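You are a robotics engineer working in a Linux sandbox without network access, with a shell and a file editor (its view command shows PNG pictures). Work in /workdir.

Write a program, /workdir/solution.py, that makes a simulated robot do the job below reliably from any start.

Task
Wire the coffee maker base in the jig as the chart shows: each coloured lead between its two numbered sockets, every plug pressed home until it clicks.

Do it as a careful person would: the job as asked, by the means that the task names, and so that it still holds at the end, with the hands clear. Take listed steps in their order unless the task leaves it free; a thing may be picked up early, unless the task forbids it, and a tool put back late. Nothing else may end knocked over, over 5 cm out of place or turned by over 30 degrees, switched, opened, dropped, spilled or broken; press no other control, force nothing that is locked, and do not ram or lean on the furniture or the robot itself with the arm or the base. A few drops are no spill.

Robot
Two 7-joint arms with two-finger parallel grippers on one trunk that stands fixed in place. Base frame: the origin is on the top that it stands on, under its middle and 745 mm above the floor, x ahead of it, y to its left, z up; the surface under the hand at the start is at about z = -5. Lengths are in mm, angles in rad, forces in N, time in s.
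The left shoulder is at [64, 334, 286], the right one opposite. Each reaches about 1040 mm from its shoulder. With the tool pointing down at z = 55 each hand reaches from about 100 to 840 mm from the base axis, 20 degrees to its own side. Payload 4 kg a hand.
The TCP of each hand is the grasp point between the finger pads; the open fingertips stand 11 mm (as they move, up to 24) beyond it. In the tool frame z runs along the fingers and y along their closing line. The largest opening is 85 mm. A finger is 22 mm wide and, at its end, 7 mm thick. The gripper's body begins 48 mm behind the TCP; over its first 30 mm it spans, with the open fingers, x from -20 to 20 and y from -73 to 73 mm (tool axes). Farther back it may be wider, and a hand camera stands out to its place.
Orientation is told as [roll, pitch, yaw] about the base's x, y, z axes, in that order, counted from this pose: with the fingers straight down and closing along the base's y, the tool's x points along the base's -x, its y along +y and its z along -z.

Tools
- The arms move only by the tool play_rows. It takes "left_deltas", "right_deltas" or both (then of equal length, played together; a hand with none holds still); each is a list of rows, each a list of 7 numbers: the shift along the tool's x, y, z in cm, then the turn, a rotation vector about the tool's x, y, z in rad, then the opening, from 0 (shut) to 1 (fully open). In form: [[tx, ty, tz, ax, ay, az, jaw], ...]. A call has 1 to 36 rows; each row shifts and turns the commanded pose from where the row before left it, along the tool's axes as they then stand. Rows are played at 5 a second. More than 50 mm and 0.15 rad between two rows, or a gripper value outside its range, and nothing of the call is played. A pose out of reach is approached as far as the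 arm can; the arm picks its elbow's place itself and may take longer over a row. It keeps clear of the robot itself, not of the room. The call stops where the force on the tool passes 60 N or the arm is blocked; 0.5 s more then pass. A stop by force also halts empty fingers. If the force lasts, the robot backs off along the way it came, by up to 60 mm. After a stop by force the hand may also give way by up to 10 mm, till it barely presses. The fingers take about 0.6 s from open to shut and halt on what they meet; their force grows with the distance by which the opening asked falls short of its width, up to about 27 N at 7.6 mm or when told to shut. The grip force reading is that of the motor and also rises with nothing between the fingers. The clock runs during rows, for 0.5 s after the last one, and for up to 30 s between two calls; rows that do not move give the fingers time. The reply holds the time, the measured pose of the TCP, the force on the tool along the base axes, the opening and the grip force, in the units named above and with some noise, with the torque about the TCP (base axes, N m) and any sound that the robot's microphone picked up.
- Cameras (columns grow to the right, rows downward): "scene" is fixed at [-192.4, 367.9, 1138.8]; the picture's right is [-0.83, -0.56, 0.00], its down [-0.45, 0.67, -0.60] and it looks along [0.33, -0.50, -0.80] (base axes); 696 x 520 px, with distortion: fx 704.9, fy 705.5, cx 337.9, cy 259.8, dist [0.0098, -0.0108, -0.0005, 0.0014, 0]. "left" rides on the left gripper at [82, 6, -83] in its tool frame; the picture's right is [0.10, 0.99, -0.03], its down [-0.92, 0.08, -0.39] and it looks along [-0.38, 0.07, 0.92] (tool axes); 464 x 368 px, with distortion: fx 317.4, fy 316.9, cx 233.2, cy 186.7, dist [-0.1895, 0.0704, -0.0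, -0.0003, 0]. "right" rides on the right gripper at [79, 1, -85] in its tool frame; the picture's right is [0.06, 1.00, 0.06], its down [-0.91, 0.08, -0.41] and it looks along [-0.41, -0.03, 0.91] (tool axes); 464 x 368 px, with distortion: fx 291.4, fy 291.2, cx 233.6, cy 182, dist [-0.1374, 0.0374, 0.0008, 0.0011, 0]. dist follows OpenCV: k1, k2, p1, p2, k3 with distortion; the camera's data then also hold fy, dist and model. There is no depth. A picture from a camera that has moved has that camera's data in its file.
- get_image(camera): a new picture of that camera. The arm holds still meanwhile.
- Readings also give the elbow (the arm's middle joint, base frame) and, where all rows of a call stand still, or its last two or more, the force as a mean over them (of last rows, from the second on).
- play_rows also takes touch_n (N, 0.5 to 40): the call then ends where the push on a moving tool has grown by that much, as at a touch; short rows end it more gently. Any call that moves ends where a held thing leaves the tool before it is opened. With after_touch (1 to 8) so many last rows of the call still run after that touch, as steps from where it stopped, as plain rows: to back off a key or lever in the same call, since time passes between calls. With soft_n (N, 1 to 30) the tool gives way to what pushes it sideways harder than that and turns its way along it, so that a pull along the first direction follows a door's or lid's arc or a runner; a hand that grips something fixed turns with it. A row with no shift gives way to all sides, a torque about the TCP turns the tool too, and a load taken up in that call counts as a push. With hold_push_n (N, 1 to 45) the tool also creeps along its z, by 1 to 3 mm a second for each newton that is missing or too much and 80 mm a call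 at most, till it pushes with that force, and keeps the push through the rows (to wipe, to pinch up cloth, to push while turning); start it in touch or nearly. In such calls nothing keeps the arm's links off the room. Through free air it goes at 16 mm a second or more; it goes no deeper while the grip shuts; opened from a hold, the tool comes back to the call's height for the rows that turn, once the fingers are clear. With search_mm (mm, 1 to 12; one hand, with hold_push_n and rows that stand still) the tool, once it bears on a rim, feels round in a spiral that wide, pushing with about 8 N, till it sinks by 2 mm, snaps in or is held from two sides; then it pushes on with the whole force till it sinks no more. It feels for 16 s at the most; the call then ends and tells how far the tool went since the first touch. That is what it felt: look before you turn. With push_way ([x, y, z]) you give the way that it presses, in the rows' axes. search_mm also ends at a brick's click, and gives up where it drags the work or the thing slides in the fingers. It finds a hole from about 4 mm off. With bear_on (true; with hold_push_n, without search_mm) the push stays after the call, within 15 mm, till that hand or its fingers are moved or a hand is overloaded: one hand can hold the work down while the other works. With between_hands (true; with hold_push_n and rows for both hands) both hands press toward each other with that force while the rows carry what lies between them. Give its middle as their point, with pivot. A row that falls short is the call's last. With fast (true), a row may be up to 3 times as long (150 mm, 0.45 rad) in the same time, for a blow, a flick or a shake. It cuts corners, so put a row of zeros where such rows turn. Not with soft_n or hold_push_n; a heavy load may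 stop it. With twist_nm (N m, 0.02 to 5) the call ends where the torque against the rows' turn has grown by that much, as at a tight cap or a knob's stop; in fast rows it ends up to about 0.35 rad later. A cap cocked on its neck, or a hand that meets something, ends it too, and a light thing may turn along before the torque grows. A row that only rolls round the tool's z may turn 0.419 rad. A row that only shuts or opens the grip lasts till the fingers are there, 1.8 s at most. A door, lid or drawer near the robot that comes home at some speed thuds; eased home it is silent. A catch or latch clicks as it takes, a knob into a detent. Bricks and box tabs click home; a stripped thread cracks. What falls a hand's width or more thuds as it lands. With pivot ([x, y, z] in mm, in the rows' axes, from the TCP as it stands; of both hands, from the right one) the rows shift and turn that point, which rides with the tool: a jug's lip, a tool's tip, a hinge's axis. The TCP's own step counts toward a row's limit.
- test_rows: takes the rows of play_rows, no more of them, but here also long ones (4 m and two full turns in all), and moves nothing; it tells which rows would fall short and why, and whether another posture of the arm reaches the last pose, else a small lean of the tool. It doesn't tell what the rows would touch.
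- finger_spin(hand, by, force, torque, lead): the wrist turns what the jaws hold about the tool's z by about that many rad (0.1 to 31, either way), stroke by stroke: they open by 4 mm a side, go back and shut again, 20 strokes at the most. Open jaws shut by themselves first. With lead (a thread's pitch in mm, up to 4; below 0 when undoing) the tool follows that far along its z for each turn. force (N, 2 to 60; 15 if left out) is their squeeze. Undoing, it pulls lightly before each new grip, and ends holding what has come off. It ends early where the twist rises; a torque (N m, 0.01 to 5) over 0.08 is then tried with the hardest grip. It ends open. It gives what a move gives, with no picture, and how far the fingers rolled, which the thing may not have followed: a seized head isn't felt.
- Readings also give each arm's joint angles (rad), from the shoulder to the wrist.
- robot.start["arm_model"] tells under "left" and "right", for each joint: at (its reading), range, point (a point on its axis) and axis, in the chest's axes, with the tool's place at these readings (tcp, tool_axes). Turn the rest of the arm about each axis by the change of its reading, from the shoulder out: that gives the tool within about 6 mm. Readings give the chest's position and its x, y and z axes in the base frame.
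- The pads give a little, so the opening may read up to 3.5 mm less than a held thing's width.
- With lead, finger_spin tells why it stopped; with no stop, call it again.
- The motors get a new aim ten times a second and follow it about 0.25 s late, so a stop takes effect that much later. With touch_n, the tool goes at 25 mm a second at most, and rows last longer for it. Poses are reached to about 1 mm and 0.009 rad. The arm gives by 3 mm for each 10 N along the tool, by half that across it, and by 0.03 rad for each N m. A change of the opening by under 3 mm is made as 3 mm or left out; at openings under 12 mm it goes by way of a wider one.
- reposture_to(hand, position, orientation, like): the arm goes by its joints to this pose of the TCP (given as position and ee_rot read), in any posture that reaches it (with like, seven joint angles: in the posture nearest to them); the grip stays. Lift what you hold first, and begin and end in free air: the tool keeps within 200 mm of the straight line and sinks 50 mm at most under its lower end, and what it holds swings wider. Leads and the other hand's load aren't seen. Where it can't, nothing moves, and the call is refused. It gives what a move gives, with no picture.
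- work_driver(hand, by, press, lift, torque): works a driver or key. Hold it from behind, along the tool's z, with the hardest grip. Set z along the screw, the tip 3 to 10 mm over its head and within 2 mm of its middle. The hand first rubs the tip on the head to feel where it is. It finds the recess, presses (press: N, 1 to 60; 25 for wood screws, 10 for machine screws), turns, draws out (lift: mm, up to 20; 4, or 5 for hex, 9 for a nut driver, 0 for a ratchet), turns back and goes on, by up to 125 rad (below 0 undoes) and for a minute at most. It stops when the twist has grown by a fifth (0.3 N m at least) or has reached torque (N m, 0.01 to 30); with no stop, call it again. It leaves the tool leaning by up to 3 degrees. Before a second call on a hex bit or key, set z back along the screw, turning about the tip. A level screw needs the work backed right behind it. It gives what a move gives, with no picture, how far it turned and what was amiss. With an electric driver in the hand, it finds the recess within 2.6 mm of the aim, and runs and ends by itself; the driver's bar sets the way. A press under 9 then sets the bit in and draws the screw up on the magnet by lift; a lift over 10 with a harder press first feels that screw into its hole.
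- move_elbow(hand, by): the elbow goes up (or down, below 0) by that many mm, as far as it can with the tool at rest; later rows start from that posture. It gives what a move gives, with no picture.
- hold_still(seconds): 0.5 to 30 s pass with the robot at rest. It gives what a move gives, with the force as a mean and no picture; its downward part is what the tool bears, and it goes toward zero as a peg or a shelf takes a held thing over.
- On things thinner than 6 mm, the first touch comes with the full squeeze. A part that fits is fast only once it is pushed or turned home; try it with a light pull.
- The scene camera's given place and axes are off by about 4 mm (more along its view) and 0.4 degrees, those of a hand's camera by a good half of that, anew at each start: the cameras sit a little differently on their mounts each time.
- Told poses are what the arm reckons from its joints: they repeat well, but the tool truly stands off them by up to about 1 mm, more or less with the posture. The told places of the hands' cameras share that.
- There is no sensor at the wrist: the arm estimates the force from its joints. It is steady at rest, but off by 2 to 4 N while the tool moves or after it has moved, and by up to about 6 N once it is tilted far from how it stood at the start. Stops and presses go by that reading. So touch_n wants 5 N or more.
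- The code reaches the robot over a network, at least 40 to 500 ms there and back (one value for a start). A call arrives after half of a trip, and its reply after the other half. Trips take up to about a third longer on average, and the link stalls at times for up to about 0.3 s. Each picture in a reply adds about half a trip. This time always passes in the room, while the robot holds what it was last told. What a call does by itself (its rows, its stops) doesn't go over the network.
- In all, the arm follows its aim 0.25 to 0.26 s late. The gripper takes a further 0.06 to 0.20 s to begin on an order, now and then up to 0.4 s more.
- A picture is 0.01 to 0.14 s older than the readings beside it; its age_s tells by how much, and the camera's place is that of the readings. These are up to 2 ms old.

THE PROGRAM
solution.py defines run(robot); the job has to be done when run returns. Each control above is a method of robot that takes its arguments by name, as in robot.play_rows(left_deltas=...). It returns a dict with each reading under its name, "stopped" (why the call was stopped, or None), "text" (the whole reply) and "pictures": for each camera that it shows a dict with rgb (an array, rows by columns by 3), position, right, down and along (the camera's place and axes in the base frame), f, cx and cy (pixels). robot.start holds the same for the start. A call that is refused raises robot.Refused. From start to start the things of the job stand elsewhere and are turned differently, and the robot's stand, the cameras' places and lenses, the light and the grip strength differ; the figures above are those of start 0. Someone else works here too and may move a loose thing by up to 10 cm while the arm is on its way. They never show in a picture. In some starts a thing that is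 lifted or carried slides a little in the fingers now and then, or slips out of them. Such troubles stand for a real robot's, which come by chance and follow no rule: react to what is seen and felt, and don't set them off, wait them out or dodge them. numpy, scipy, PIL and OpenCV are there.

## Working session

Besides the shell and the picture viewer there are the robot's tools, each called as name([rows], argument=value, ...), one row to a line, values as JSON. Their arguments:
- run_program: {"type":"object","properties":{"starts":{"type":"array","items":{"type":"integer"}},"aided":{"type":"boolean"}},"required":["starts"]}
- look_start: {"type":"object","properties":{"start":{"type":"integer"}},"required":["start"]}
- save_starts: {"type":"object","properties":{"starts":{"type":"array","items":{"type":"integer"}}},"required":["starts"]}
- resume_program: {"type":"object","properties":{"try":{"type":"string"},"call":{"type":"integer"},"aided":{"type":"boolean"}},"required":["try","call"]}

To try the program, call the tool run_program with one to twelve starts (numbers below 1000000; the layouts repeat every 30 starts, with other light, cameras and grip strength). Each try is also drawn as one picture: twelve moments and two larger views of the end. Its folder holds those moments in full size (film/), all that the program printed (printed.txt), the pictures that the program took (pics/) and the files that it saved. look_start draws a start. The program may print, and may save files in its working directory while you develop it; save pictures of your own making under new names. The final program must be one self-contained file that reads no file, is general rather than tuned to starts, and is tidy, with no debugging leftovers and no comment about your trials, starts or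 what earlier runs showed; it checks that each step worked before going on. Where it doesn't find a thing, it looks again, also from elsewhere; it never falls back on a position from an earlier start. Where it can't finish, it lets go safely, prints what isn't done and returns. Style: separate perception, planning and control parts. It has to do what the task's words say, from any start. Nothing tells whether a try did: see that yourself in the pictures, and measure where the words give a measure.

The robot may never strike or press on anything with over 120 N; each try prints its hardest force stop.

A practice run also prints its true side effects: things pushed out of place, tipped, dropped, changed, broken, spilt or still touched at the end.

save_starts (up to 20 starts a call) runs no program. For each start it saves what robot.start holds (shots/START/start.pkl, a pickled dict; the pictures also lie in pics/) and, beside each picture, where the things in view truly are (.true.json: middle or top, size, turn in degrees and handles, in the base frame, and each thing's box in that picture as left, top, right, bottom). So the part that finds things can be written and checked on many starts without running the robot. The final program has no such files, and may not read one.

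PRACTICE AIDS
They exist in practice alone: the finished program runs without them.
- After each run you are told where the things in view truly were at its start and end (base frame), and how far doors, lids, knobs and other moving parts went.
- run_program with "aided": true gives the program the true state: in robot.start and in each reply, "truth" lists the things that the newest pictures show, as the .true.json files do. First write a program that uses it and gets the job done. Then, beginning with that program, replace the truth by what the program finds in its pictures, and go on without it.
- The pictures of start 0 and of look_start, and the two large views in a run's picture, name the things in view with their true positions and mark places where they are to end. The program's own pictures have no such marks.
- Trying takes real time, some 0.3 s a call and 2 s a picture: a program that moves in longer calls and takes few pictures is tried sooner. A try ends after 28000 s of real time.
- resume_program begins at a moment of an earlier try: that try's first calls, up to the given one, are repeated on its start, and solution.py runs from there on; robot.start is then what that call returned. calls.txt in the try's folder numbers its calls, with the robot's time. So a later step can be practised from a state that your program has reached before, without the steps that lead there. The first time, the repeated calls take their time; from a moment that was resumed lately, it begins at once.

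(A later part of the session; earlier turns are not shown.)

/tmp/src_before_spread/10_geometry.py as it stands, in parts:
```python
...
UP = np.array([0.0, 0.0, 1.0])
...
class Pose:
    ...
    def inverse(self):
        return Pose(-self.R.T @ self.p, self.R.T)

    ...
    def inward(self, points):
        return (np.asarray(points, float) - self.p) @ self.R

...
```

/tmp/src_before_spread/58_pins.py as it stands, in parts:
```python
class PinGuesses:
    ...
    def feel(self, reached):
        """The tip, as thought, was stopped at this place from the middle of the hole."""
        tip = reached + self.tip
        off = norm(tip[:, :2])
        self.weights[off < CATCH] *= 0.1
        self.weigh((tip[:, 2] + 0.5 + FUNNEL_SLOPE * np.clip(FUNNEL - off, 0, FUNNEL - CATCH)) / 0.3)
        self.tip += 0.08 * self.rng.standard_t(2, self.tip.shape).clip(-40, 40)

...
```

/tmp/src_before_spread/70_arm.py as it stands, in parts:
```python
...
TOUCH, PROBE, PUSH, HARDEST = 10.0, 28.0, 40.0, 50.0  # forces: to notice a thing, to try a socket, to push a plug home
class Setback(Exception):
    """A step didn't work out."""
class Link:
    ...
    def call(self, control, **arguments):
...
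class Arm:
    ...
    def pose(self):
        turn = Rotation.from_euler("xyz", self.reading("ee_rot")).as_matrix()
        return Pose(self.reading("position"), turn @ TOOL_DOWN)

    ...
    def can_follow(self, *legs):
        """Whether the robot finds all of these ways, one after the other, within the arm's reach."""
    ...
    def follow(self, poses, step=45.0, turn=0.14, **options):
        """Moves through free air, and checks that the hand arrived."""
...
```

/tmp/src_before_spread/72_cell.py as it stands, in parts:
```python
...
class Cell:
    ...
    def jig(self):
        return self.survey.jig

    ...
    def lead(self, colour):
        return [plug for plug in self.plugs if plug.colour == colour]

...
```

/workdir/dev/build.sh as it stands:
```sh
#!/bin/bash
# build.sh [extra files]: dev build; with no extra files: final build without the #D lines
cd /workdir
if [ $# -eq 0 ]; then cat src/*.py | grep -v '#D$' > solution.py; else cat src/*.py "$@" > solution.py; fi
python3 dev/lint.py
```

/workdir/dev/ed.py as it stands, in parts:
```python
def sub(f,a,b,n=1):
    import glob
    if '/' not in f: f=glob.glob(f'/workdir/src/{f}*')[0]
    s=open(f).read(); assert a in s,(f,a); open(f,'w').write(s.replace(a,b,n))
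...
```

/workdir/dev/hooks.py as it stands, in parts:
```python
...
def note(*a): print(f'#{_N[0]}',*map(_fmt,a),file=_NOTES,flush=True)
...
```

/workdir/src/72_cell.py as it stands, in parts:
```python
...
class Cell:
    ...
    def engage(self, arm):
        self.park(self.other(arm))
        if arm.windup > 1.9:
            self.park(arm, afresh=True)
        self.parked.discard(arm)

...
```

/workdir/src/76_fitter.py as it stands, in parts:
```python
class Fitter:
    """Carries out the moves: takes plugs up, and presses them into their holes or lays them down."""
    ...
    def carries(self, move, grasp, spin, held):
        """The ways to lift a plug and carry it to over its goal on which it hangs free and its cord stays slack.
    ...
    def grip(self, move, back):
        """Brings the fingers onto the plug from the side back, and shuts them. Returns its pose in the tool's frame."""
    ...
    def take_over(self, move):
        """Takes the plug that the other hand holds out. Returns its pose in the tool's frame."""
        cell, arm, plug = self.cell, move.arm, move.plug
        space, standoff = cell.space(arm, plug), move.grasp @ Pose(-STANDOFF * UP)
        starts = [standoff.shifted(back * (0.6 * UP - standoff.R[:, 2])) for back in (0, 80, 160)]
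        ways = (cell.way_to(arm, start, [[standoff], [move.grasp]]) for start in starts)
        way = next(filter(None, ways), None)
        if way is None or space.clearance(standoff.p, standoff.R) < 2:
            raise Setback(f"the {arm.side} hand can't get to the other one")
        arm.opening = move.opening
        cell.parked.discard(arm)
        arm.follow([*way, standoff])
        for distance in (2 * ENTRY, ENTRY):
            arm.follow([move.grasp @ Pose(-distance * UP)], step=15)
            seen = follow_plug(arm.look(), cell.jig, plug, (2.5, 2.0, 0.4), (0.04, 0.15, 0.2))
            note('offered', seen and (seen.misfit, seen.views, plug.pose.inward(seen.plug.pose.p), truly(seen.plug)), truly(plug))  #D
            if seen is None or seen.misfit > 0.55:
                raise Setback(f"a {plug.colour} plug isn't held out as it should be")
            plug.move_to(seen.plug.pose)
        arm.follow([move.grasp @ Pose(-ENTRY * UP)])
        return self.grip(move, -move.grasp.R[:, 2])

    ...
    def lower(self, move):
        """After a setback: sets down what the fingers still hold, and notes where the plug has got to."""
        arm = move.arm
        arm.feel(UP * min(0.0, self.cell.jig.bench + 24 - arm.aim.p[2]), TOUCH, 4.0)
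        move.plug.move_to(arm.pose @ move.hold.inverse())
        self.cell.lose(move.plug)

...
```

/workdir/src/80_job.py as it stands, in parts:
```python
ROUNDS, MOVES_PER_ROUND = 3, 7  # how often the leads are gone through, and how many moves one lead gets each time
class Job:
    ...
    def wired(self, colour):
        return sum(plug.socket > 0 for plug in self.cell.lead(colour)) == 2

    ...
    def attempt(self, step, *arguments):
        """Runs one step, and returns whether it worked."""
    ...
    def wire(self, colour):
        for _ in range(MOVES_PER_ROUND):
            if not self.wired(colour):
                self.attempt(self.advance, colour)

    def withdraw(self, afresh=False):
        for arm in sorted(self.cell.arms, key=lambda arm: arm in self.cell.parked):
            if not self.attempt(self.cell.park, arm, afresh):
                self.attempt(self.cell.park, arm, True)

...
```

View /workdir/dev/m1.png

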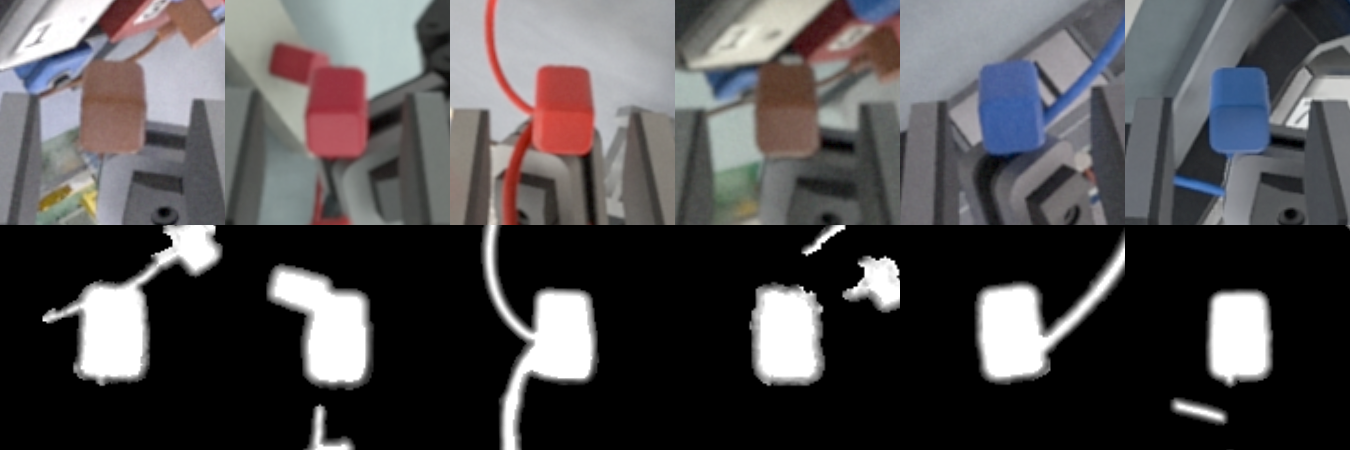

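```bash
cd /workdir && cat runs/0*_start*/calls.log | grep -o "stopped[^;\"']*" | sed -E 's/row [0-9]+//; s/(left|right) hand//; s/[0-9.]+ N/X N/' | sort | uniq -c; cat runs/0*_start*/calls.log | grep -o "heard[^;\"']*" | sed -E 's/[0-9.]+//g' | sort | uniq -c; grep -l "slipped" runs/*/notes.log; cat dev/ed.py; cat dev/e_lying.py; ls runs | wc -l
```

```text
   1316 stopped in  (): the force on the tool changed by as much as was asked
      4 stopped in  (): the force on the tool passed its limit at X N (the readings are from after the stop)
      1 stopped in  (): the held thing left the tool
    495 heard: snap
      3 heard: thud
runs/023_start137/notes.log
def sub(f,a,b,n=1):
    import glob
    if '/' not in f: f=glob.glob(f'/workdir/src/{f}*')[0]
    s=open(f).read(); assert a in s,(f,a); open(f,'w').write(s.replace(a,b,n))
def cut(f,a,b,new):
    """replace from a up to (not including) b; b None = to the end"""
    import glob
    if '/' not in f: f=glob.glob(f'/workdir/src/{f}*')[0]
    s=open(f).read(); i=s.index(a); j=s.index(b,i+1) if b else len(s); open(f,'w').write(s[:i]+new+s[j:])
_order=Job.order
def _ord(self):
    if not hasattr(self,'only'):
        self.only=max(self.cell.plugs,key=lambda p:p.tilt).colour; self.cell.chart.wiring={self.only:self.cell.chart.wiring[self.only]}
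    return [self.only]
Job.order=_ord; ROUNDS=1; MOVES_PER_ROUND=5
117
```

```bash
cd /workdir && grep -n -E "left the tool|thud" runs/0*_start*/calls.log | cut -c1-330; cat src/54_grasps.py
```

```text
runs/017_start17/calls.log:481:#481 1248s t=908.6 play_rows right 10  p[329.7, -426.8, 200.5] F[1.5, 0.9, 0.2] w22.5 q[-0.93, 0.14, -0.64, 2.13, 0.1, 0.91, 1.28] ['heard: thud', 'stops so far: 1, the hardest at 60 N']
runs/017_start8/calls.log:366:#366 890s t=667.3 play_rows right 10  p[315.9, -378.6, 173.9] F[-1.0, -1.0, 2.1] w21.6 q[-0.15, 0.13, -0.35, 2.28, 0.46, 0.84, 0.52] ['heard: thud']
runs/021_start114/calls.log:504:#504 1136s t=881.8 play_rows left 7  p[422.0, -176.9, 67.0] F[0.6, -0.8, 0.4] w12.8 q[0.75, 1.06, -0.64, 1.08, 0.73, 1.22, 1.23] ['stopped in row 3 (left hand): the held thing left the tool; the commanded pose is now the measured one']
runs/022_start126/calls.log:132:#132 357s t=260.4 play_rows left 20  p[439.6, 292.9, 380.4] F[2.4, 0.9, 2.2] w12.7 q[0.28, 0.16, 0.23, 1.45, -0.04, 1.53, 1.55] ['heard: thud']
HEADINGS = np.radians(np.arange(-180, 180, 15))
ENTRY = 26.0  # the last straight stretch of the hand's way to a grasp
RELEASE = 8.0  # how much wider than a thing the fingers open to leave it


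@functools.lru_cache
def plug_grasps(scale):
    """All ways to hold a plug with its pin free: the tool's places and axes in the plug's frame, and their costs."""
    width = 2 * BODY_HALF[0] * scale
    tip = fingertip_reach(width)
    sleeve = Rod(SLEEVE_END * scale * UP, SLEEVE_END * scale * (1, 2, 1), SLEEVE_RADIUS * scale)
    across, up = np.meshgrid(np.linspace(-5, 5, 11), np.linspace(1.5, 18.5, 18))
    fingers = finger_points(width, width)
    grasps = []
    for quarter, tilt in itertools.product(range(4), np.radians(np.arange(-70, 71, 10))):
        upright = rot_z(quarter * np.pi / 2) @ TOOL_DOWN
        face = scale * (across.reshape(-1, 1) * upright[:, 0] + up.reshape(-1, 1) * UP)
        R = upright @ rot((0, tilt, 0))
        short_of_sleeve = (BODY_MIDDLE - SLEEVE_END)[2] * np.cos(tilt) - SLEEVE_RADIUS - 1.1
        for side, depth in itertools.product((0, -1.7, 1.7, -3.5, 3.5, -7, 7, -10, 10), (short_of_sleeve, 0, 2.5, 5.5)):
            tool = Pose(BODY_MIDDLE * scale + R @ (side, 0, depth * scale - tip), R)
            local, points = tool.inward(face), tool.outward(fingers)
            held = np.mean((np.abs(local[:, 0]) < FINGER_HALF_WIDTH) & (local[:, 2] < tip))
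            if held > 0.17 and points[:, 2].min() > 2.5 and sleeve.distance(points).min() > 0.9:
                hides_pin = R[1, 0] > 0.3
                grasps.append((tool.p, R, 3 * (1 - held) ** 2 + 0.8 * abs(tilt) + 0.03 * abs(side) + 0.5 * hides_pin))
    return tuple(map(np.array, zip(*grasps)))


def pose_cost(space, p, R, shut, wide):
    """The cost of working with the tool at many poses, between two openings; infinite where it can't be done."""
    cost = np.full(len(p), np.inf)
    slack = space.reach.slack(p, R)
    lift = np.maximum(0, 10 - space.headroom(p, R, wide))[:, None] * UP
    slack = np.minimum(slack, space.reach.slack(p + lift, R) + 5)
    chosen = np.flatnonzero((slack > 0) & (R[:, 2, 2] < -0.3))
    hand = np.minimum(*(space.clearance(p[chosen] + by, R[chosen]) for by in (0, lift[chosen])))
    chosen, hand = chosen[hand > 2], hand[hand > 2]
    fingers = space.distance(placed(finger_points(shut, wide), p[chosen], R[chosen])).min(-1)
    cost[chosen] = (np.where(fingers > 0.8, 2.5 * np.exp(-np.abs(fingers) / 1.2), np.inf) + 1.5 * np.exp(-hand / 8)
                    + 2 * np.exp(-slack[chosen] / 20) + 1.5 * (1 + R[chosen, 2, 2]))
    return cost


def entry_way(R):
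    """The direction from which the open fingers come onto a thing: upward, but along the pads."""
    return unit(UP - R[..., 1] * R[..., 2:, 1])


def snag_costs(cords, p, R, opening, harmless=np.False_):
    """For many grasps, the cost of the points of cords that would lie between the fingers or under them."""
    x, y, z = np.moveaxis((cords - p[:, None]) @ R, -1, 0)
    beside = np.abs(y) - opening / 2
    met = (np.abs(x) < FINGER_HALF_WIDTH + 1) & (z > -20) & (z < fingertip_reach(opening) + 1) & ~harmless
    return 6 * np.tanh(np.sum(met & (beside < 1.5), -1) / 12) + 1.5 * np.tanh(np.sum(met & (beside < 8), -1) / 20)


def pick_costs(space, plug, cords):
    """For each way to hold a plug: the cost of picking it up so, and the opening to come with."""
    p, R, cost = plug_grasps(plug.scale)
    p, R = plug.pose.outward(p), plug.pose.R @ R
    openings = plug.width + np.array([14.0, 9.0, 5.0])
    costs = np.array([pose_cost(space, p, R, plug.width, opening) + extra
                      for opening, extra in zip(openings, (0, 0.2, 0.7))])
    for row, opening in zip(costs, openings):
        for back in (0.3 * ENTRY, ENTRY):
            fingers = placed(finger_points(opening, opening), p + back * entry_way(R), R)
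            row[space.distance(fingers).min(-1) < 0.8] = np.inf
    cords = cords[norm(cords - plug.middle) < 55]
    cost = cost + snag_costs(cords, p, R, openings[1], norm(cords - plug.at(SLEEVE_END)) < 12)
    return cost + costs.min(0), openings[costs.argmin(0)]


@dataclass
class Move:
    """One arm takes a plug: by its body to a hole, by its sleeve to the other hand, or by its cord into the open."""
    cost: float
    arm: object
    plug: Plug
    hold: Pose  # of the tool, in the plug's frame
    opening: float
    goal: Pose  # of the plug
    turn: float  # about the vertical on the way; None if either way round will do
    socket: int = 0
    dangle: float = 0.0  # the length of cord between the fingers and the plug
    spot: np.ndarray = None  # where its fallen mate is laid out on the way
    onward: "Move" = None  # what the other hand does with the plug once it is held out at the goal

    def __post_init__(self):
        self.grasps = [self.grasp, self.goal @ self.onward.hold] if self.onward else [self.grasp]

    @property
    def grasp(self):
        return self.plug.pose @ self.hold


def later_work(cell, colour):
    """The places that a lead's cord should keep off."""
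    taken = {plug.socket for plug in cell.plugs}.union(cell.chart.wiring[colour])
    return ([(cell.jig.socket(number), 0, 24, 6) for number in SOCKETS if number not in taken]
            + [(plug.middle, 8, 10, 1.5) if plug.socket else (plug.middle, 8, 22, 3)
               for plug in cell.plugs if plug.colour != colour]
            + [(post.a, post.radius, 15, 3) for post in cell.posts])


def cord_costs(cell, plug, mate, place, headings):
    """For each heading of a plug at a new place: the cost of its cord's shape, and the turn that leads there."""
    end = cord_shapes(place, headings, mate.middle, mate.heading)
    turns = mate.winding - plug.winding - end.turning
    return end.cost(later_work(cell, plug.colour)) + 0.1 * turns ** 2, turns


def first_socket_costs(cell, plug, mate, hole, last):
    """The same for a lead's first plug; its mate turns a little in the rack, and will follow to the socket last."""
    turns, yields = wrap(HEADINGS - plug.heading), np.array([-1.0, 0.0, 1.0])
    turning = mate.winding - plug.winding - turns[:, None]
    between = cord_shapes(hole, HEADINGS[:, None], mate.middle, mate.heading + yields, turning + yields)
    end = cord_shapes(hole, HEADINGS[:, None], last, HEADINGS)
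    return ((end.cost(later_work(cell, plug.colour)) + 0.1 * (end.turning - turning) ** 2).min(1)
            + 0.5 * between.strain.min(1) + (norm(hole - mate.middle) / 190) ** 4 + 0.1 * turns ** 2), turns


def hole_targets(cell, plug):
    """Where a plug could go: its lead's free sockets and, if it lies loose, the racks' free holes.

    For each hole and heading: the plug's place and axes, the socket's number, the cost, and the turn on the way.
    """
    jig, mate = cell.jig, cell.mate(plug)
    others = np.array([other.middle for other in cell.plugs if other is not plug])
    targets = []
    for number, last in itertools.permutations(cell.chart.wiring[plug.colour]):
        hole = jig.socket(number)
        if not mate.socket:
            targets.append((hole, number, *first_socket_costs(cell, plug, mate, hole, jig.socket(last))))
        elif mate.socket == last:
            targets.append((hole, number, *cord_costs(cell, plug, mate, hole, HEADINGS)))
    if not plug.stands_in(jig.holes()):
        for hole in jig.rack_holes():
            if norm(others - hole).min() > 24 and norm(hole - mate.middle) < 0.75 * CORD_LENGTH:
                costs, turns = cord_costs(cell, plug, mate, hole, HEADINGS)
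                targets.append((hole, 0, costs + 2.5 + 5 * plug.racked, turns))
    holes, sockets, costs, turns = zip(*targets)
    return (np.repeat(holes, len(HEADINGS), 0), rot_z(np.tile(HEADINGS, len(holes)) - np.pi / 2),
            np.repeat(sockets, len(HEADINGS)), np.ravel(costs), np.ravel(turns))


def best_of_each_kind(costs, R, count):
    """The indices of the few cheapest usable grasps for each way to turn the tool."""
    usable = np.argsort(costs)[:np.isfinite(costs).sum()]
    kinds = np.unique(R[usable].reshape(-1, 9).round(3), axis=0, return_inverse=True)[1].ravel()
    return usable[np.array([np.sum(kinds[:i] == kind) < count for i, kind in enumerate(kinds)], bool)]


def put_costs(space, plug, targets, grasps):
    """The tool's places and axes, and the costs, for bringing a plug to each target (columns) in each grasp (rows)."""
    holes, goal_R, sockets, costs, _ = targets
    hold_p, hold_R, weakness = (part[grasps] for part in plug_grasps(plug.scale))
    p, R = holes + np.einsum("tij,gj->gti", goal_R, hold_p), goal_R @ hold_R[:, None]
    cost = pose_cost(space, p.reshape(-1, 3), R.reshape(-1, 3, 3), plug.width, plug.width + RELEASE)
    return p, R, cost.reshape(p.shape[:2]) + costs + np.outer(weakness ** 2, sockets > 0)


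def hole_moves(cell, plug, cords=np.zeros((0, 3))):
    """The ways to bring a plug into a hole, given points of the cords round it."""
    targets = holes, goal_R, sockets, _, turns = hole_targets(cell, plug)
    hold_p, hold_R, _ = plug_grasps(plug.scale)
    moves = []
    for arm in cell.arms:
        space = cell.space(arm, plug)
        pick_cost, openings = pick_costs(space, plug, cords)
        grasps = best_of_each_kind(pick_cost, hold_R, 3)
        p, R, cost = put_costs(space, plug, targets, grasps)
        turned = space.reach.turn(plug.pose.outward(hold_p[grasps, None]), plug.pose.R @ hold_R[grasps, None], p, R)
        wrong_way = np.abs(turned - turns) > np.pi
        cost += pick_cost[grasps, None] + 4 * wrong_way
        for _ in range(16):
            if np.isfinite(cost).any():
                best = row, target = np.unravel_index(cost.argmin(), cost.shape)
                grasp = grasps[row]
                moves.append(Move(cost[best], arm, plug, Pose(hold_p[grasp], hold_R[grasp]), openings[grasp],
                                  Pose(holes[target], goal_R[target]), None if wrong_way[best] else turns[target],
                                  int(sockets[target])))
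                cost[(norm(norm(R - R[best])) < 0.3) & (norm(holes - holes[target]) < 1)] = np.inf
    return moves
```

```bash
cd /workdir && cp -r src /tmp/src_023 && python3 - <<'E'
exec(open('dev/ed.py').read())
sub('72','''        if arm.windup > 1.9:
''','''        if arm.windup > (1.4 if arm in self.parked else 1.9):
''')
sub('76','(2.5, 2.0, 0.4), (0.04, 0.15, 0.2))','(2.5, 2.0, 0.4), (0.01, 0.15, 0.2))')
sub('76','''        arm.feel(UP * min(0.0, self.cell.jig.bench + 24 - arm.aim.p[2]), TOUCH, 4.0)
''','''        if move.dangle or arm.width > 2:
            arm.feel(UP * min(0.0, self.cell.jig.bench + 24 - arm.aim.p[2]), TOUCH, 4.0)
''')
sub('80','''        for _ in range(MOVES_PER_ROUND):
            if not self.wired(colour):
                self.attempt(self.advance, colour)
''','''        """Works on one lead. After two setbacks in a row the arms start afresh; after four the lead has to wait."""
        setbacks = 0
        for _ in range(MOVES_PER_ROUND):
            if not self.wired(colour) and setbacks < 4:
                setbacks = 0 if self.attempt(self.advance, colour) else setbacks + 1
                if setbacks == 2:
                    self.withdraw(afresh=True)
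''')
E
cat > dev/e_drop.py <<'E'
_rng=[None]; _K=[0]
_carry=Fitter.carry
def _cy(self,move,held):
    if _rng[0] is None:
        _rng[0]=np.random.default_rng(int(abs(self.cell.jig.state[0])*1000)); _rng.append(int(_rng[0].integers(1,9)))
    _K[0]+=1
    if _K[0]!=_rng[1]: return _carry(self,move,held)
    arm=move.arm; home=move.goal@held.inverse()
    for lifted,way in self.carries(move,arm.aim,arm.spin,held):
        if arm.can_follow([lifted],way,[home]):
            arm.follow([lifted],step=16,turn=.1); f=_rng[0].uniform(.2,1); way=way[:max(1,int(f*len(way)+.5))]
            arm.follow(way,step=16,turn=.1); arm.grip(24); self.cell.link.call('hold_still',seconds=1); arm.grip(0.0)
            note('SETBACK DROP',f,self.cell.jig.pose.inward(arm.aim.p),arm.width); raise Setback('dropped')
Fitter.carry=_cy
E
cat dev/hooks.py dev/e_drop.py > /tmp/h.py; dev/build.sh /tmp/h.py; cat src/56_laying.py
```

```text
SPREADING, UNPLUGGING, LAYING = 5.0, 8.0, 16.0  # the costs of the detours that only bring a plug into the open
HANG = np.array([0.0, 45.0, -284.0])  # where a plug hangs from its upright mate, in the mate's frame
LIFT = 60 * UP  # how far it is lifted so


def open_spots(cell, plug):
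    """Places on the bench or a rack where a plug would lie clear, with room for a hand over it; and their costs."""
    jig, space = cell.jig, cell.space(cell.arms[0], plug)
    flat = jig.pose.shifted(plug.width / 2 * UP)
    bench = plane_grid(flat, 175, 300, 25).reshape(-1, 3)
    gaps = Space(space.reach, -np.inf, [], space.work + space.room).distance(bench)
    racks = flat.outward([(x * jig.scale, side * (RACK_OFFSET - 2), RACK_HALF[2] * jig.scale)
                          for side in (-1, 1) for x in range(-75, 76, 15)])
    others = np.array([other.middle for other in cell.plugs if other is not plug])
    spots, gaps = np.r_[bench, racks], np.r_[gaps, np.minimum(norm(racks[:, None] - others).min(1) - 10, 30)]
    room = np.min([solid.distance(spots + 120 * UP) for solid in space.room], 0)
    slack = np.max([arm.reach.slack(spots, arm.reach.neutral(spots, -UP)) for arm in cell.arms], 0)
    costs = 3 * np.exp(-gaps / 20) + 12 * np.exp(-room / 40) + 3 * np.exp(-slack / 25)
    costs += sum(4 * np.exp(-norm(spots - spot) / 50) for spot in plug.laid)
    for colour in LEAD_COLOURS.keys() - {plug.colour}:
        if len(cell.lead(colour)) == 2:
            costs += 5 * np.exp(-(cord_between(*cell.lead(colour)).distance(spots) / 35) ** 2)
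    return spots[gaps > 24], costs[gaps > 24]


def spreading_moves(cell, plug, cords=np.zeros((0, 3))):
    """The ways to bring a standing plug to a socket and, on the way, to lay out its fallen mate beyond the racks."""
    mate, moves = cell.mate(plug), hole_moves(cell, plug, cords)
    spots, spot_costs = open_spots(cell, mate)
    spot_costs += norm(spots - mate.middle) / 50 + 10 * (np.abs(cell.jig.pose.inward(spots)[:, 1]) < RACK_OFFSET + 60)
    for move in moves:
        local = move.goal.inward(spots) * (1, 1, 0)
        costs = spot_costs + ((norm(local) - 0.8 * CORD_LENGTH) / 40) ** 2 + 2 * (1 - unit(local)[:, 1])
        move.spot = spots[costs.argmin()]
        top = move.goal.shifted(move.spot + LIFT - move.goal.outward(HANG)) @ move.hold
        move.cost += (SPREADING + UNPLUGGING * bool(plug.socket) + len(mate.laid) + 0.3 * costs.min()
                      + 10 * norm(move.arm.reach.lean(top.p, top.R[:, 2]) - top.R[:, 2]))
    return moves


def spreading_way(space, move, start, spin, fallen):
    """Three legs of a way for the tool, or None: it lifts a fallen plug by the cord, so that this untwists,
    takes it to the move's spot, and draws the cord out from there toward the socket."""
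    hang, home = move.goal.R @ HANG, move.goal @ move.hold
    toward = unit((move.goal.p - move.spot) * (1, 1, 0))
    sweep = rot_vector(swing(unit(-hang), unit(toward + 0.45 * UP)))
    places = [fallen - hang + LIFT, move.spot - hang + LIFT,
              *(move.spot - rot(part * sweep) @ hang for part in np.linspace(0, 1, 6))]
    p = np.array(places) + home.p - move.goal.p
    R = swing(home.R[:, 2], space.reach.lean(p, home.R[:, 2])) @ home.R
    top, over, *down = map(Pose, p, R)
    rise = next(routes(space, start, spin, top, move.plug.width, turn=move.turn), None)
    if rise is None or space.travel_clearance(p, R, move.plug.width).min() < 15:
        return None
    return rise[0], [over], [*down, space.above(home, move.plug.width)]


def resting_places(cell, plug, cord):
    """The best ways to lay a plug down so that a hand can get at it: cost, place and turn.

    Pushing a plug toward its own cord costs extra, since that buckles the cord into loops.
    """
    mate = cell.mate(plug)
    spots, spot_costs = open_spots(cell, plug)
    pushes = np.maximum(0, (spots - plug.middle) @ unit((cord.mean(0) - plug.middle) * (1, 1, 0)))
    spot_costs += norm(spots - plug.middle) / 100 + (pushes / 55) ** 2
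    chosen = np.flatnonzero(norm(spots - mate.middle) < 0.75 * CORD_LENGTH)
    chosen = chosen[np.argsort(spot_costs[chosen])[:50]]
    if not len(chosen):
        return []
    spots, spot_costs = spots[chosen], spot_costs[chosen]
    costs, turns = np.swapaxes([cord_costs(cell, plug, mate, spot, plug.heading + HEADINGS) for spot in spots], 0, 1)
    costs += spot_costs[:, None]
    places, rank = [], costs.copy()
    for _ in range(30):
        best = spot, _ = np.unravel_index(rank.argmin(), rank.shape)
        places.append((costs[best] + LAYING, spots[spot], turns[best]))
        rank += 0.7 * (norm(spots - spots[spot]) < 60)[:, None] * (np.abs(turns - turns[best]) < 0.4)
        rank[best] = np.inf
    return places


def cord_grasps(plug, cord):
    """Ways to pinch a cord, given as points from its plug on: the tool's places and axes, costs and lengths of cord."""
    line = np.r_[plug.at(SLEEVE_END + np.outer((-8, -4, 0, 4), (0, 1, 0))), cord[2:]]
    lengths = np.cumsum(np.r_[-8, norm(np.diff(line, axis=0))])
    leans = [(rot((0, pitch, 0)) @ rot((roll, 0, 0)), abs(roll))
             for pitch, roll in itertools.product((0, -0.25, 0.25, -0.5, 0.5), repeat=2)]
    grasps = []
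    for i in range(3, max(4, len(line) - 2), 2):
        stretch = line[i - 3:i + 4]
        along = unit(stretch[-1] - stretch[0])
        crooked = np.ptp(stretch @ level(heading(along) + np.pi / 2))
        for flip, (lean, awry), (depth, risk) in itertools.product((0, np.pi), leans, ((7, 0), (4.5, 0.4), (2.5, 1.5))):
            R = rot_z(heading(along) + flip) @ TOOL_DOWN @ lean
            grasps.append((line[i] - R[:, 2] * (fingertip_reach(PINCH) - depth), R,
                           awry + risk + lengths[i] / 15 + crooked / 4 + along[2] ** 2, lengths[i]))
    return tuple(map(np.array, zip(*grasps)))


def cord_moves(cell, plug, cord, cords):
    """The ways to take a plug by its cord, and by no other stretch of cord, and lay it down in the open."""
    gaps = norm(cords[:, None] - cord)
    along = np.where(gaps.min(1) < 4.5, np.cumsum(np.r_[0, norm(np.diff(cord, axis=0))])[gaps.argmin(1)], np.inf)
    along[plug.sleeve().distance(cords) < 2] = 0
    grasps, places, moves = cord_grasps(plug, cord), resting_places(cell, plug, cord), []
    lowest = plug.at(np.r_[BODY_MIDDLE + CORNERS * BODY_HALF, [-PIN_LENGTH * UP]])[:, 2].min()
    for arm in cell.arms:
        space = cell.space(arm, plug)
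        beside_plug = Space(space.reach, space.bench, space.work + [plug.body()], space.room)
        pick_cost = grasps[2] + pose_cost(beside_plug, *grasps[:2], 0, PINCH)
        usable = np.isfinite(pick_cost)
        p, R, _, lengths = (part[usable] for part in grasps)
        pick_cost[usable] += 1.5 * snag_costs(cords, p, R, PINCH, np.abs(along - lengths[:, None]) < 40)
        chosen = np.argsort(pick_cost)[:min(150, usable.sum())]
        p, R, _, lengths = (part[chosen] for part in grasps)
        for place_cost, spot, turn in places:
            middle = spot + (plug.middle[2] - lowest - plug.width / 2 + 1) * UP
            end_p, end_R = (p - plug.middle) @ rot_z(turn).T + middle, rot_z(turn) @ R
            lifts = np.maximum(0, space.bench + 4 - placed(finger_points(0, PINCH), end_p, end_R)[..., 2].min(-1))
            cost = place_cost + pick_cost[chosen] + pose_cost(space, end_p + lifts[:, None] * UP, end_R, 0, PINCH)
            cost[np.abs(space.reach.turn(p, R, end_p, end_R) - turn) > np.pi] = np.inf
            for i in np.argsort(cost)[:min(3, np.isfinite(cost).sum())]:
                goal = plug_at(plug.colour, middle + lifts[i] * UP, rot_z(turn) @ plug.pose.R, plug.scale).pose
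                moves.append(Move(cost[i], arm, plug, plug.pose.inverse() @ Pose(p[i], R[i]), PINCH, goal, turn,
                                  dangle=lengths[i]))
    return moves
```

run_program(starts=[122,131,142,145,146,147,148,149,121,123], aided=true)

```text
start 122: the program ran to its end; ended at 853 s after 434 calls; force stops 0; side effects: none; picture: runs/024_start122/film.png
truly, at the start (base frame, mm): brown lead middle [248.0, 61.0, 6.0]; brown plug middle [231.0, -22.0, 18.0], turned -176.0 degrees; brown plug middle [278.0, -19.0, 18.0], turned -176.0 degrees; blue lead middle [350.0, 68.0, 6.0]; blue plug middle [334.0, -14.0, 18.0], turned -176.0 degrees; blue plug middle [380.0, -11.0, 18.0], turned -176.0 degrees; red lead middle [323.0, -417.0, 7.0]; red plug middle [258.0, -379.0, 18.0], turned 4.0 degrees; red plug middle [308.0, -340.0, 9.0], turned 101.0 degrees; green lead middle [391.0, -451.0, 6.0]; green plug middle [361.0, -372.0, 18.0], turned 4.0 degrees; green plug middle [407.0, -368.0, 18.0], turned 4.0 degrees; crate middle [470.0, -734.0, 31.0], turned 20.0 degrees; wiring chart middle [587.0, -100.0, 125.0], turned -96.0 degrees; crate middle [739.0, -588.0, 31.0], turned -83.0 degrees
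truly, at the end (base frame, mm): brown lead middle [198.0, -111.0, 24.0]; brown plug middle [261.0, -182.0, 50.0], turned -120.0 degrees; brown plug middle [264.0, -113.0, 50.0], turned -135.0 degrees; blue lead middle [385.0, -143.0, 44.0]; blue plug middle [314.0, -108.0, 50.0], turned 165.0 degrees; blue plug middle [363.0, -273.0, 50.0], turned 165.0 degrees; red lead middle [230.0, -285.0, 25.0]; red plug middle [265.0, -228.0, 50.0], turned -45.0 degrees; red plug middle [296.0, -286.0, 50.0], turned 15.0 degrees; green lead middle [371.0, -228.0, 47.0]; green plug middle [332.0, -203.0, 50.0], turned 30.0 degrees; green plug middle [363.0, -112.0, 50.0], turned 44.0 degrees; crate middle [324.0, 369.0, 31.0], turned 10.0 degrees; crate middle [649.0, 334.0, 60.0], turned -88.0 degrees; crate middle [470.0, -734.0, 31.0], turned 20.0 degrees
All leads are wired.

start 131: the program ran to its end; ended at 1691 s after 826 calls; force stops 0; side effects: none; picture: runs/024_start131/film.png
truly, at the start (base frame, mm): brown lead middle [228.0, 88.0, 7.0]; brown plug middle [210.0, 5.0, 19.0], turned -176.0 degrees; brown plug middle [257.0, 8.0, 19.0], turned -176.0 degrees; blue lead middle [301.0, 34.0, 14.0]; blue plug middle [323.0, -23.0, 9.0], turned -39.0 degrees; blue plug middle [361.0, 15.0, 19.0], turned -176.0 degrees; red lead middle [262.0, -432.0, 7.0]; red plug middle [234.0, -352.0, 19.0], turned 4.0 degrees; red plug middle [281.0, -349.0, 19.0], turned 4.0 degrees; green lead middle [370.0, -408.0, 6.0]; green plug middle [333.0, -325.0, 19.0], turned 51.0 degrees; green plug middle [384.0, -342.0, 19.0], turned 4.0 degrees; crate middle [384.0, -667.0, 32.0], turned 15.0 degrees; crate middle [689.0, -601.0, 32.0], turned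 -85.0 degrees; wiring chart middle [628.0, -158.0, 138.0], turned -93.0 degrees
truly, at the end (base frame, mm): brown lead middle [176.0, -83.0, 25.0]; brown plug middle [238.0, -154.0, 51.0], turned -120.0 degrees; brown plug middle [242.0, -85.0, 51.0], turned -135.0 degrees; blue lead middle [306.0, -31.0, 40.0]; blue plug middle [295.0, -87.0, 51.0], turned 60.0 degrees; blue plug middle [370.0, 60.0, 8.0], turned 88.0 degrees; red lead middle [191.0, -273.0, 29.0]; red plug middle [241.0, -200.0, 51.0], turned -60.0 degrees; red plug middle [269.0, -259.0, 51.0], turned -46.0 degrees; green lead middle [394.0, -172.0, 49.0]; green plug middle [311.0, -176.0, 51.0], turned 45.0 degrees; green plug middle [342.0, -84.0, 51.0], turned 60.0 degrees; crate middle [652.0, 334.0, 93.0], turned -87.0 degrees; crate middle [359.0, 344.0, 32.0], turned 13.0 degrees; crate middle [384.0, -667.0, 32.0], turned 15.0 degrees
Leads not wired: blue (the right hand can't get to the other one).

start 142: the program ran to its end; ended at 602 s after 349 calls; force stops 0; side effects: none; picture: runs/024_start142/film.png
truly, at the start (base frame, mm): brown lead middle [204.0, -35.0, 1.0]; brown plug middle [175.0, -114.0, 13.0], turned 175.0 degrees; brown plug middle [220.0, -118.0, 13.0], turned 175.0 degrees; blue lead middle [303.0, -43.0, 1.0]; blue plug middle [274.0, -122.0, 13.0], turned 175.0 degrees; blue plug middle [319.0, -125.0, 13.0], turned 176.0 degrees; red lead middle [162.0, -553.0, 1.0]; red plug middle [146.0, -471.0, 13.0], turned -5.0 degrees; red plug middle [192.0, -475.0, 13.0], turned -4.0 degrees; green lead middle [262.0, -561.0, 1.0]; green plug middle [246.0, -479.0, 13.0], turned -5.0 degrees; green plug middle [291.0, -483.0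, 13.0], turned -4.0 degrees; wiring chart middle [503.0, -365.0, 116.0], turned -73.0 degrees; crate middle [549.0, -763.0, 91.0], turned -88.0 degrees; crate middle [647.0, 131.0, 95.0], turned -95.0 degrees; crate middle [358.0, 263.0, 24.0], turned -6.0 degrees
truly, at the end (base frame, mm): brown lead middle [128.0, -198.0, 18.0]; brown plug middle [178.0, -277.0, 43.0], turned -120.0 degrees; brown plug middle [192.0, -211.0, 43.0], turned -150.0 degrees; blue lead middle [291.0, -249.0, 38.0]; blue plug middle [241.0, -214.0, 43.0], turned 150.0 degrees; blue plug middle [262.0, -380.0, 43.0], turned 165.0 degrees; red lead middle [177.0, -425.0, 29.0]; red plug middle [179.0, -323.0, 43.0], turned 0.0 degrees; red plug middle [198.0, -382.0, 43.0], turned 30.0 degrees; green lead middle [290.0, -334.0, 41.0]; green plug middle [245.0, -307.0, 43.0], turned 44.0 degrees; green plug middle [287.0, -224.0, 43.0], turned 45.0 degrees; crate middle [358.0, 263.0, 24.0], turned -6.0 degrees; crate middle [213.0, -856.0, 24.0], turned -9.0 degrees; crate middle [549.0, -763.0, 91.0], turned -88.0 degrees
All leads are wired.

start 145: the program ran to its end; ended at 678 s after 371 calls; force stops 0; side effects: none; picture: runs/024_start145/film.png
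truly, at the start (base frame, mm): brown lead middle [241.0, 20.0, 2.0]; brown plug middle [219.0, -61.0, 13.0], turned 179.0 degrees; brown plug middle [263.0, -61.0, 13.0], turned 179.0 degrees; blue lead middle [338.0, 19.0, 2.0]; blue plug middle [315.0, -62.0, 13.0], turned 179.0 degrees; blue plug middle [359.0, -63.0, 13.0], turned 179.0 degrees; red lead middle [236.0, -500.0, 2.0]; red plug middle [215.0, -419.0, 13.0], turned -1.0 degrees; red plug middle [259.0, -419.0, 13.0], turned -1.0 degrees; green lead middle [333.0, -501.0, 2.0]; green plug middle [311.0, -420.0, 13.0], turned -1.0 degrees; green plug middle [355.0, -420.0, 13.0], turned -1.0 degrees; wiring chart middle [601.0, -222.0, 123.0], turned -85.0 degrees; crate middle [637.0, -707.0, 29.0], turned -89.0 degrees
truly, at the end (base frame, mm): brown lead middle [180.0, -146.0, 18.0]; brown plug middle [233.0, -224.0, 43.0], turned -120.0 degrees; brown plug middle [242.0, -159.0, 43.0], turned -150.0 degrees; blue lead middle [354.0, -191.0, 36.0]; blue plug middle [289.0, -159.0, 43.0], turned 165.0 degrees; blue plug middle [322.0, -318.0, 43.0], turned 150.0 degrees; red lead middle [232.0, -368.0, 29.0]; red plug middle [235.0, -268.0, 43.0], turned -15.0 degrees; red plug middle [259.0, -324.0, 43.0], turned 30.0 degrees; green lead middle [339.0, -278.0, 40.0]; green plug middle [299.0, -249.0, 43.0], turned 30.0 degrees; green plug middle [335.0, -166.0, 43.0], turned 44.0 degrees; crate middle [368.0, 298.0, 29.0], turned 0.0 degrees; crate middle [312.0, -777.0, 29.0], turned -14.0 degrees; crate middle [658.0, 278.0, 49.0], turned -89.0 degrees
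All leads are wired.

start 146: the program ran to its end; ended at 585 s after 344 calls; force stops 0; side effects: none; picture: runs/024_start146/film.png
truly, at the start (base frame, mm): brown lead middle [267.0, 64.0, 0.0]; brown plug middle [245.0, -16.0, 11.0], turned 179.0 degrees; brown plug middle [287.0, -17.0, 11.0], turned 179.0 degrees; blue lead middle [358.0, 62.0, 0.0]; blue plug middle [336.0, -18.0, 11.0], turned 179.0 degrees; blue plug middle [378.0, -19.0, 11.0], turned 179.0 degrees; red lead middle [257.0, -455.0, 0.0]; red plug middle [238.0, -374.0, 11.0], turned -1.0 degrees; red plug middle [279.0, -375.0, 11.0], turned -1.0 degrees; green lead middle [348.0, -457.0, 0.0]; green plug middle [329.0, -376.0, 11.0], turned -1.0 degrees; green plug middle [371.0, -377.0, 11.0], turned -1.0 degrees; crate middle [350.0, -695.0, 26.0], turned -19.0 degrees; wiring chart middle [619.0, -120.0, 130.0], turned -106.0 degrees; crate middle [688.0, -674.0, 26.0], turned -89.0 degrees
truly, at the end (base frame, mm): brown lead middle [204.0, -104.0, 16.0]; brown plug middle [257.0, -180.0, 39.0], turned -120.0 degrees; brown plug middle [266.0, -119.0, 39.0], turned -150.0 degrees; blue lead middle [376.0, -149.0, 29.0]; blue plug middle [310.0, -119.0, 39.0], turned 164.0 degrees; blue plug middle [340.0, -270.0, 39.0], turned 150.0 degrees; red lead middle [202.0, -289.0, 17.0]; red plug middle [256.0, -220.0, 39.0], turned -60.0 degrees; red plug middle [276.0, -274.0, 39.0], turned -45.0 degrees; green lead middle [361.0, -235.0, 36.0]; green plug middle [319.0, -204.0, 39.0], turned 30.0 degrees; green plug middle [353.0, -126.0, 39.0], turned 45.0 degrees; crate middle [394.0, 342.0, 26.0], turned 0.0 degrees; crate middle [350.0, -695.0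, 26.0], turned -19.0 degrees; crate middle [691.0, 295.0, 49.0], turned -97.0 degrees
All leads are wired.

start 147: the program ran to its end; ended at 660 s after 347 calls; force stops 0; side effects: none; picture: runs/024_start147/film.png
truly, at the start (base frame, mm): brown lead middle [261.0, 6.0, 7.0]; brown plug middle [232.0, -73.0, 20.0], turned 177.0 degrees; brown plug middle [280.0, -76.0, 20.0], turned 177.0 degrees; blue lead middle [366.0, 0.0, 7.0]; blue plug middle [337.0, -80.0, 20.0], turned 177.0 degrees; blue plug middle [385.0, -83.0, 20.0], turned 177.0 degrees; red lead middle [230.0, -514.0, 7.0]; red plug middle [211.0, -431.0, 20.0], turned -3.0 degrees; red plug middle [258.0, -434.0, 20.0], turned -3.0 degrees; green lead middle [335.0, -520.0, 7.0]; green plug middle [316.0, -438.0, 20.0], turned -3.0 degrees; green plug middle [363.0, -440.0, 20.0], turned -3.0 degrees; crate middle [308.0, -788.0, 34.0], turned -4.0 degrees; crate middle [632.0, -765.0, 34.0], turned -99.0 degrees; wiring chart middle [641.0, -291.0, 122.0], turned -108.0 degrees
truly, at the end (base frame, mm): brown lead middle [189.0, -156.0, 25.0]; brown plug middle [240.0, -236.0, 52.0], turned -120.0 degrees; brown plug middle [253.0, -166.0, 52.0], turned -150.0 degrees; blue lead middle [369.0, -214.0, 46.0]; blue plug middle [305.0, -168.0, 52.0], turned 150.0 degrees; blue plug middle [331.0, -342.0, 52.0], turned 165.0 degrees; red lead middle [202.0, -366.0, 29.0]; red plug middle [239.0, -284.0, 52.0], turned -30.0 degrees; red plug middle [260.0, -346.0, 52.0], turned -15.0 degrees; green lead middle [344.0, -295.0, 49.0]; green plug middle [309.0, -267.0, 52.0], turned 15.0 degrees; green plug middle [354.0, -178.0, 52.0], turned 45.0 degrees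; crate middle [405.0, 278.0, 34.0], turned -2.0 degrees; crate middle [308.0, -788.0, 34.0], turned -4.0 degrees; crate middle [706.0, 221.0, 59.0], turned -95.0 degrees
All leads are wired.

start 148: the program ran to its end; ended at 690 s after 373 calls; force stops 0; side effects: none; picture: runs/024_start148/film.png
truly, at the start (base frame, mm): brown lead middle [252.0, 72.0, 7.0]; brown plug middle [232.0, -9.0, 19.0], turned -179.0 degrees; brown plug middle [275.0, -8.0, 19.0], turned -179.0 degrees; blue lead middle [346.0, 73.0, 7.0]; blue plug middle [326.0, -8.0, 19.0], turned -179.0 degrees; blue plug middle [369.0, -7.0, 19.0], turned -179.0 degrees; red lead middle [260.0, -447.0, 7.0]; red plug middle [238.0, -367.0, 19.0], turned 1.0 degrees; red plug middle [281.0, -366.0, 19.0], turned 1.0 degrees; green lead middle [355.0, -446.0, 7.0]; green plug middle [332.0, -365.0, 19.0], turned 1.0 degrees; green plug middle [375.0, -365.0, 19.0], turned 1.0 degrees; wiring chart middle [619.0, -122.0, 133.0], turned -83.0 degrees; crate middle [422.0, -743.0, 32.0], turned -3.0 degrees; crate middle [695.0, -620.0, 32.0], turned -83.0 degrees; crate middle [669.0, 303.0, 141.0], turned 93.0 degrees
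truly, at the end (base frame, mm): brown lead middle [196.0, -95.0, 24.0]; brown plug middle [250.0, -172.0, 47.0], turned -120.0 degrees; brown plug middle [257.0, -108.0, 47.0], turned -150.0 degrees; blue lead middle [371.0, -136.0, 38.0]; blue plug middle [303.0, -107.0, 47.0], turned 165.0 degrees; blue plug middle [340.0, -261.0, 47.0], turned 150.0 degrees; red lead middle [199.0, -282.0, 25.0]; red plug middle [251.0, -213.0, 47.0], turned -59.0 degrees; red plug middle [273.0, -268.0, 48.0], turned -45.0 degrees; green lead middle [308.0, -169.0, 64.0]; green plug middle [342.0, -112.0, 47.0], turned -60.0 degrees; green plug middle [311.0, -195.0, 47.0], turned -30.0 degrees; crate middle [422.0, -743.0, 32.0], turned -3.0 degrees
All leads are wired.

start 149: the program ran to its end; ended at 928 s after 430 calls; force stops 0; side effects: none; picture: runs/024_start149/film.png
truly, at the start (base frame, mm): brown lead middle [227.0, 123.0, 1.0]; brown plug middle [212.0, 40.0, 12.0], turned -175.0 degrees; brown plug middle [257.0, 44.0, 12.0], turned -175.0 degrees; blue lead middle [325.0, 132.0, 1.0]; blue plug middle [310.0, 49.0, 12.0], turned -175.0 degrees; blue plug middle [355.0, 53.0, 12.0], turned -175.0 degrees; red lead middle [274.0, -395.0, 1.0]; red plug middle [245.0, -317.0, 12.0], turned 5.0 degrees; red plug middle [289.0, -313.0, 12.0], turned 5.0 degrees; green lead middle [373.0, -386.0, 1.0]; green plug middle [343.0, -308.0, 12.0], turned 5.0 degrees; green plug middle [388.0, -303.0, 12.0], turned 5.0 degrees; wiring chart middle [586.0, -80.0, 116.0], turned -70.0 degrees; crate middle [399.0, -635.0, 26.0], turned 0.0 degrees; crate middle [701.0, -519.0, 26.0], turned -85.0 degrees; crate middle [629.0, 367.0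, 51.0], turned -93.0 degrees
truly, at the end (base frame, mm): brown lead middle [178.0, -54.0, 18.0]; brown plug middle [243.0, -120.0, 42.0], turned -120.0 degrees; brown plug middle [245.0, -54.0, 42.0], turned -135.0 degrees; blue lead middle [250.0, -144.0, 43.0]; blue plug middle [339.0, -208.0, 42.0], turned -120.0 degrees; blue plug middle [290.0, -55.0, 42.0], turned -45.0 degrees; red lead middle [207.0, -247.0, 25.0]; red plug middle [248.0, -164.0, 42.0], turned -45.0 degrees; red plug middle [276.0, -219.0, 42.0], turned -30.0 degrees; green lead middle [365.0, -158.0, 46.0]; green plug middle [312.0, -139.0, 42.0], turned 30.0 degrees; green plug middle [341.0, -50.0, 42.0], turned 60.0 degrees; crate middle [629.0, 367.0, 51.0], turned -93.0 degrees; crate middle [399.0, -635.0, 26.0], turned 0.0 degrees; crate middle [292.0, 429.0, 26.0], turned 14.0 degrees
All leads are wired.

start 121: the program ran to its end; ended at 1587 s after 772 calls; force stops 1, the hardest at 70 N; side effects: none; picture: runs/024_start121/film.png
truly, at the start (base frame, mm): brown lead middle [260.0, 72.0, 9.0]; brown plug middle [234.0, -9.0, 21.0], turned 178.0 degrees; brown plug middle [280.0, -10.0, 21.0], turned 178.0 degrees; blue lead middle [360.0, 68.0, 9.0]; blue plug middle [334.0, -12.0, 21.0], turned 178.0 degrees; blue plug middle [380.0, -14.0, 21.0], turned 178.0 degrees; red lead middle [239.0, -448.0, 9.0]; red plug middle [220.0, -366.0, 21.0], turned -2.0 degrees; red plug middle [266.0, -368.0, 21.0], turned -2.0 degrees; green lead middle [340.0, -452.0, 9.0]; green plug middle [320.0, -370.0, 21.0], turned -2.0 degrees; green plug middle [366.0, -372.0, 21.0], turned -2.0 degrees; crate middle [350.0, -694.0, 36.0], turned -21.0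 degrees; wiring chart middle [588.0, -263.0, 130.0], turned -80.0 degrees; crate middle [659.0, -719.0, 36.0], turned -101.0 degrees; crate middle [709.0, 284.0, 62.0], turned -91.0 degrees
truly, at the end (base frame, mm): brown lead middle [192.0, -93.0, 26.0]; brown plug middle [244.0, -171.0, 52.0], turned -120.0 degrees; brown plug middle [255.0, -104.0, 52.0], turned -150.0 degrees; blue lead middle [297.0, -217.0, 55.0]; blue plug middle [329.0, -272.0, 53.0], turned -135.0 degrees; blue plug middle [300.0, -111.0, 52.0], turned -60.0 degrees; red lead middle [194.0, -293.0, 32.0]; red plug middle [243.0, -216.0, 52.0], turned -60.0 degrees; red plug middle [264.0, -276.0, 52.0], turned -30.0 degrees; green lead middle [376.0, -211.0, 49.0]; green plug middle [313.0, -199.0, 52.0], turned 44.0 degrees; green plug middle [351.0, -114.0, 52.0], turned 44.0 degrees; crate middle [414.0, 358.0, 36.0], turned 6.0 degrees; crate middle [350.0, -694.0, 36.0], turned -21.0 degrees; crate middle [709.0, 284.0, 62.0], turned -91.0 degrees
All leads are wired.

start 123: the program ran to its end; ended at 619 s after 356 calls; force stops 0; side effects: none; picture: runs/024_start123/film.png
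truly, at the start (base frame, mm): brown lead middle [288.0, 83.0, 3.0]; brown plug middle [256.0, 4.0, 16.0], turned 174.0 degrees; brown plug middle [304.0, -1.0, 16.0], turned 174.0 degrees; blue lead middle [394.0, 72.0, 3.0]; blue plug middle [363.0, -6.0, 16.0], turned 174.0 degrees; blue plug middle [411.0, -11.0, 16.0], turned 174.0 degrees; red lead middle [236.0, -436.0, 3.0]; red plug middle [220.0, -353.0, 16.0], turned -6.0 degrees; red plug middle [269.0, -358.0, 16.0], turned -6.0 degrees; green lead middle [343.0, -447.0, 3.0]; green plug middle [327.0, -363.0, 16.0], turned -6.0 degrees; green plug middle [375.0, -368.0, 16.0], turned -6.0 degrees; wiring chart middle [557.0, -205.0, 120.0], turned -95.0 degrees; crate middle [324.0, -726.0, 27.0], turned -16.0 degrees
truly, at the end (base frame, mm): brown lead middle [203.0, -84.0, 23.0]; brown plug middle [258.0, -158.0, 49.0], turned -120.0 degrees; brown plug middle [273.0, -88.0, 49.0], turned -135.0 degrees; blue lead middle [386.0, -141.0, 44.0]; blue plug middle [326.0, -92.0, 49.0], turned 150.0 degrees; blue plug middle [346.0, -270.0, 49.0], turned 165.0 degrees; red lead middle [195.0, -279.0, 31.0]; red plug middle [253.0, -206.0, 49.0], turned -60.0 degrees; red plug middle [272.0, -270.0, 49.0], turned -45.0 degrees; green lead middle [359.0, -224.0, 46.0]; green plug middle [327.0, -193.0, 48.0], turned 14.0 degrees; green plug middle [375.0, -104.0, 49.0], turned 30.0 degrees; crate middle [465.0, 354.0, 27.0], turned -3.0 degrees; crate middle [324.0, -726.0, 27.0], turned -16.0 degrees
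All leads are wired.
```

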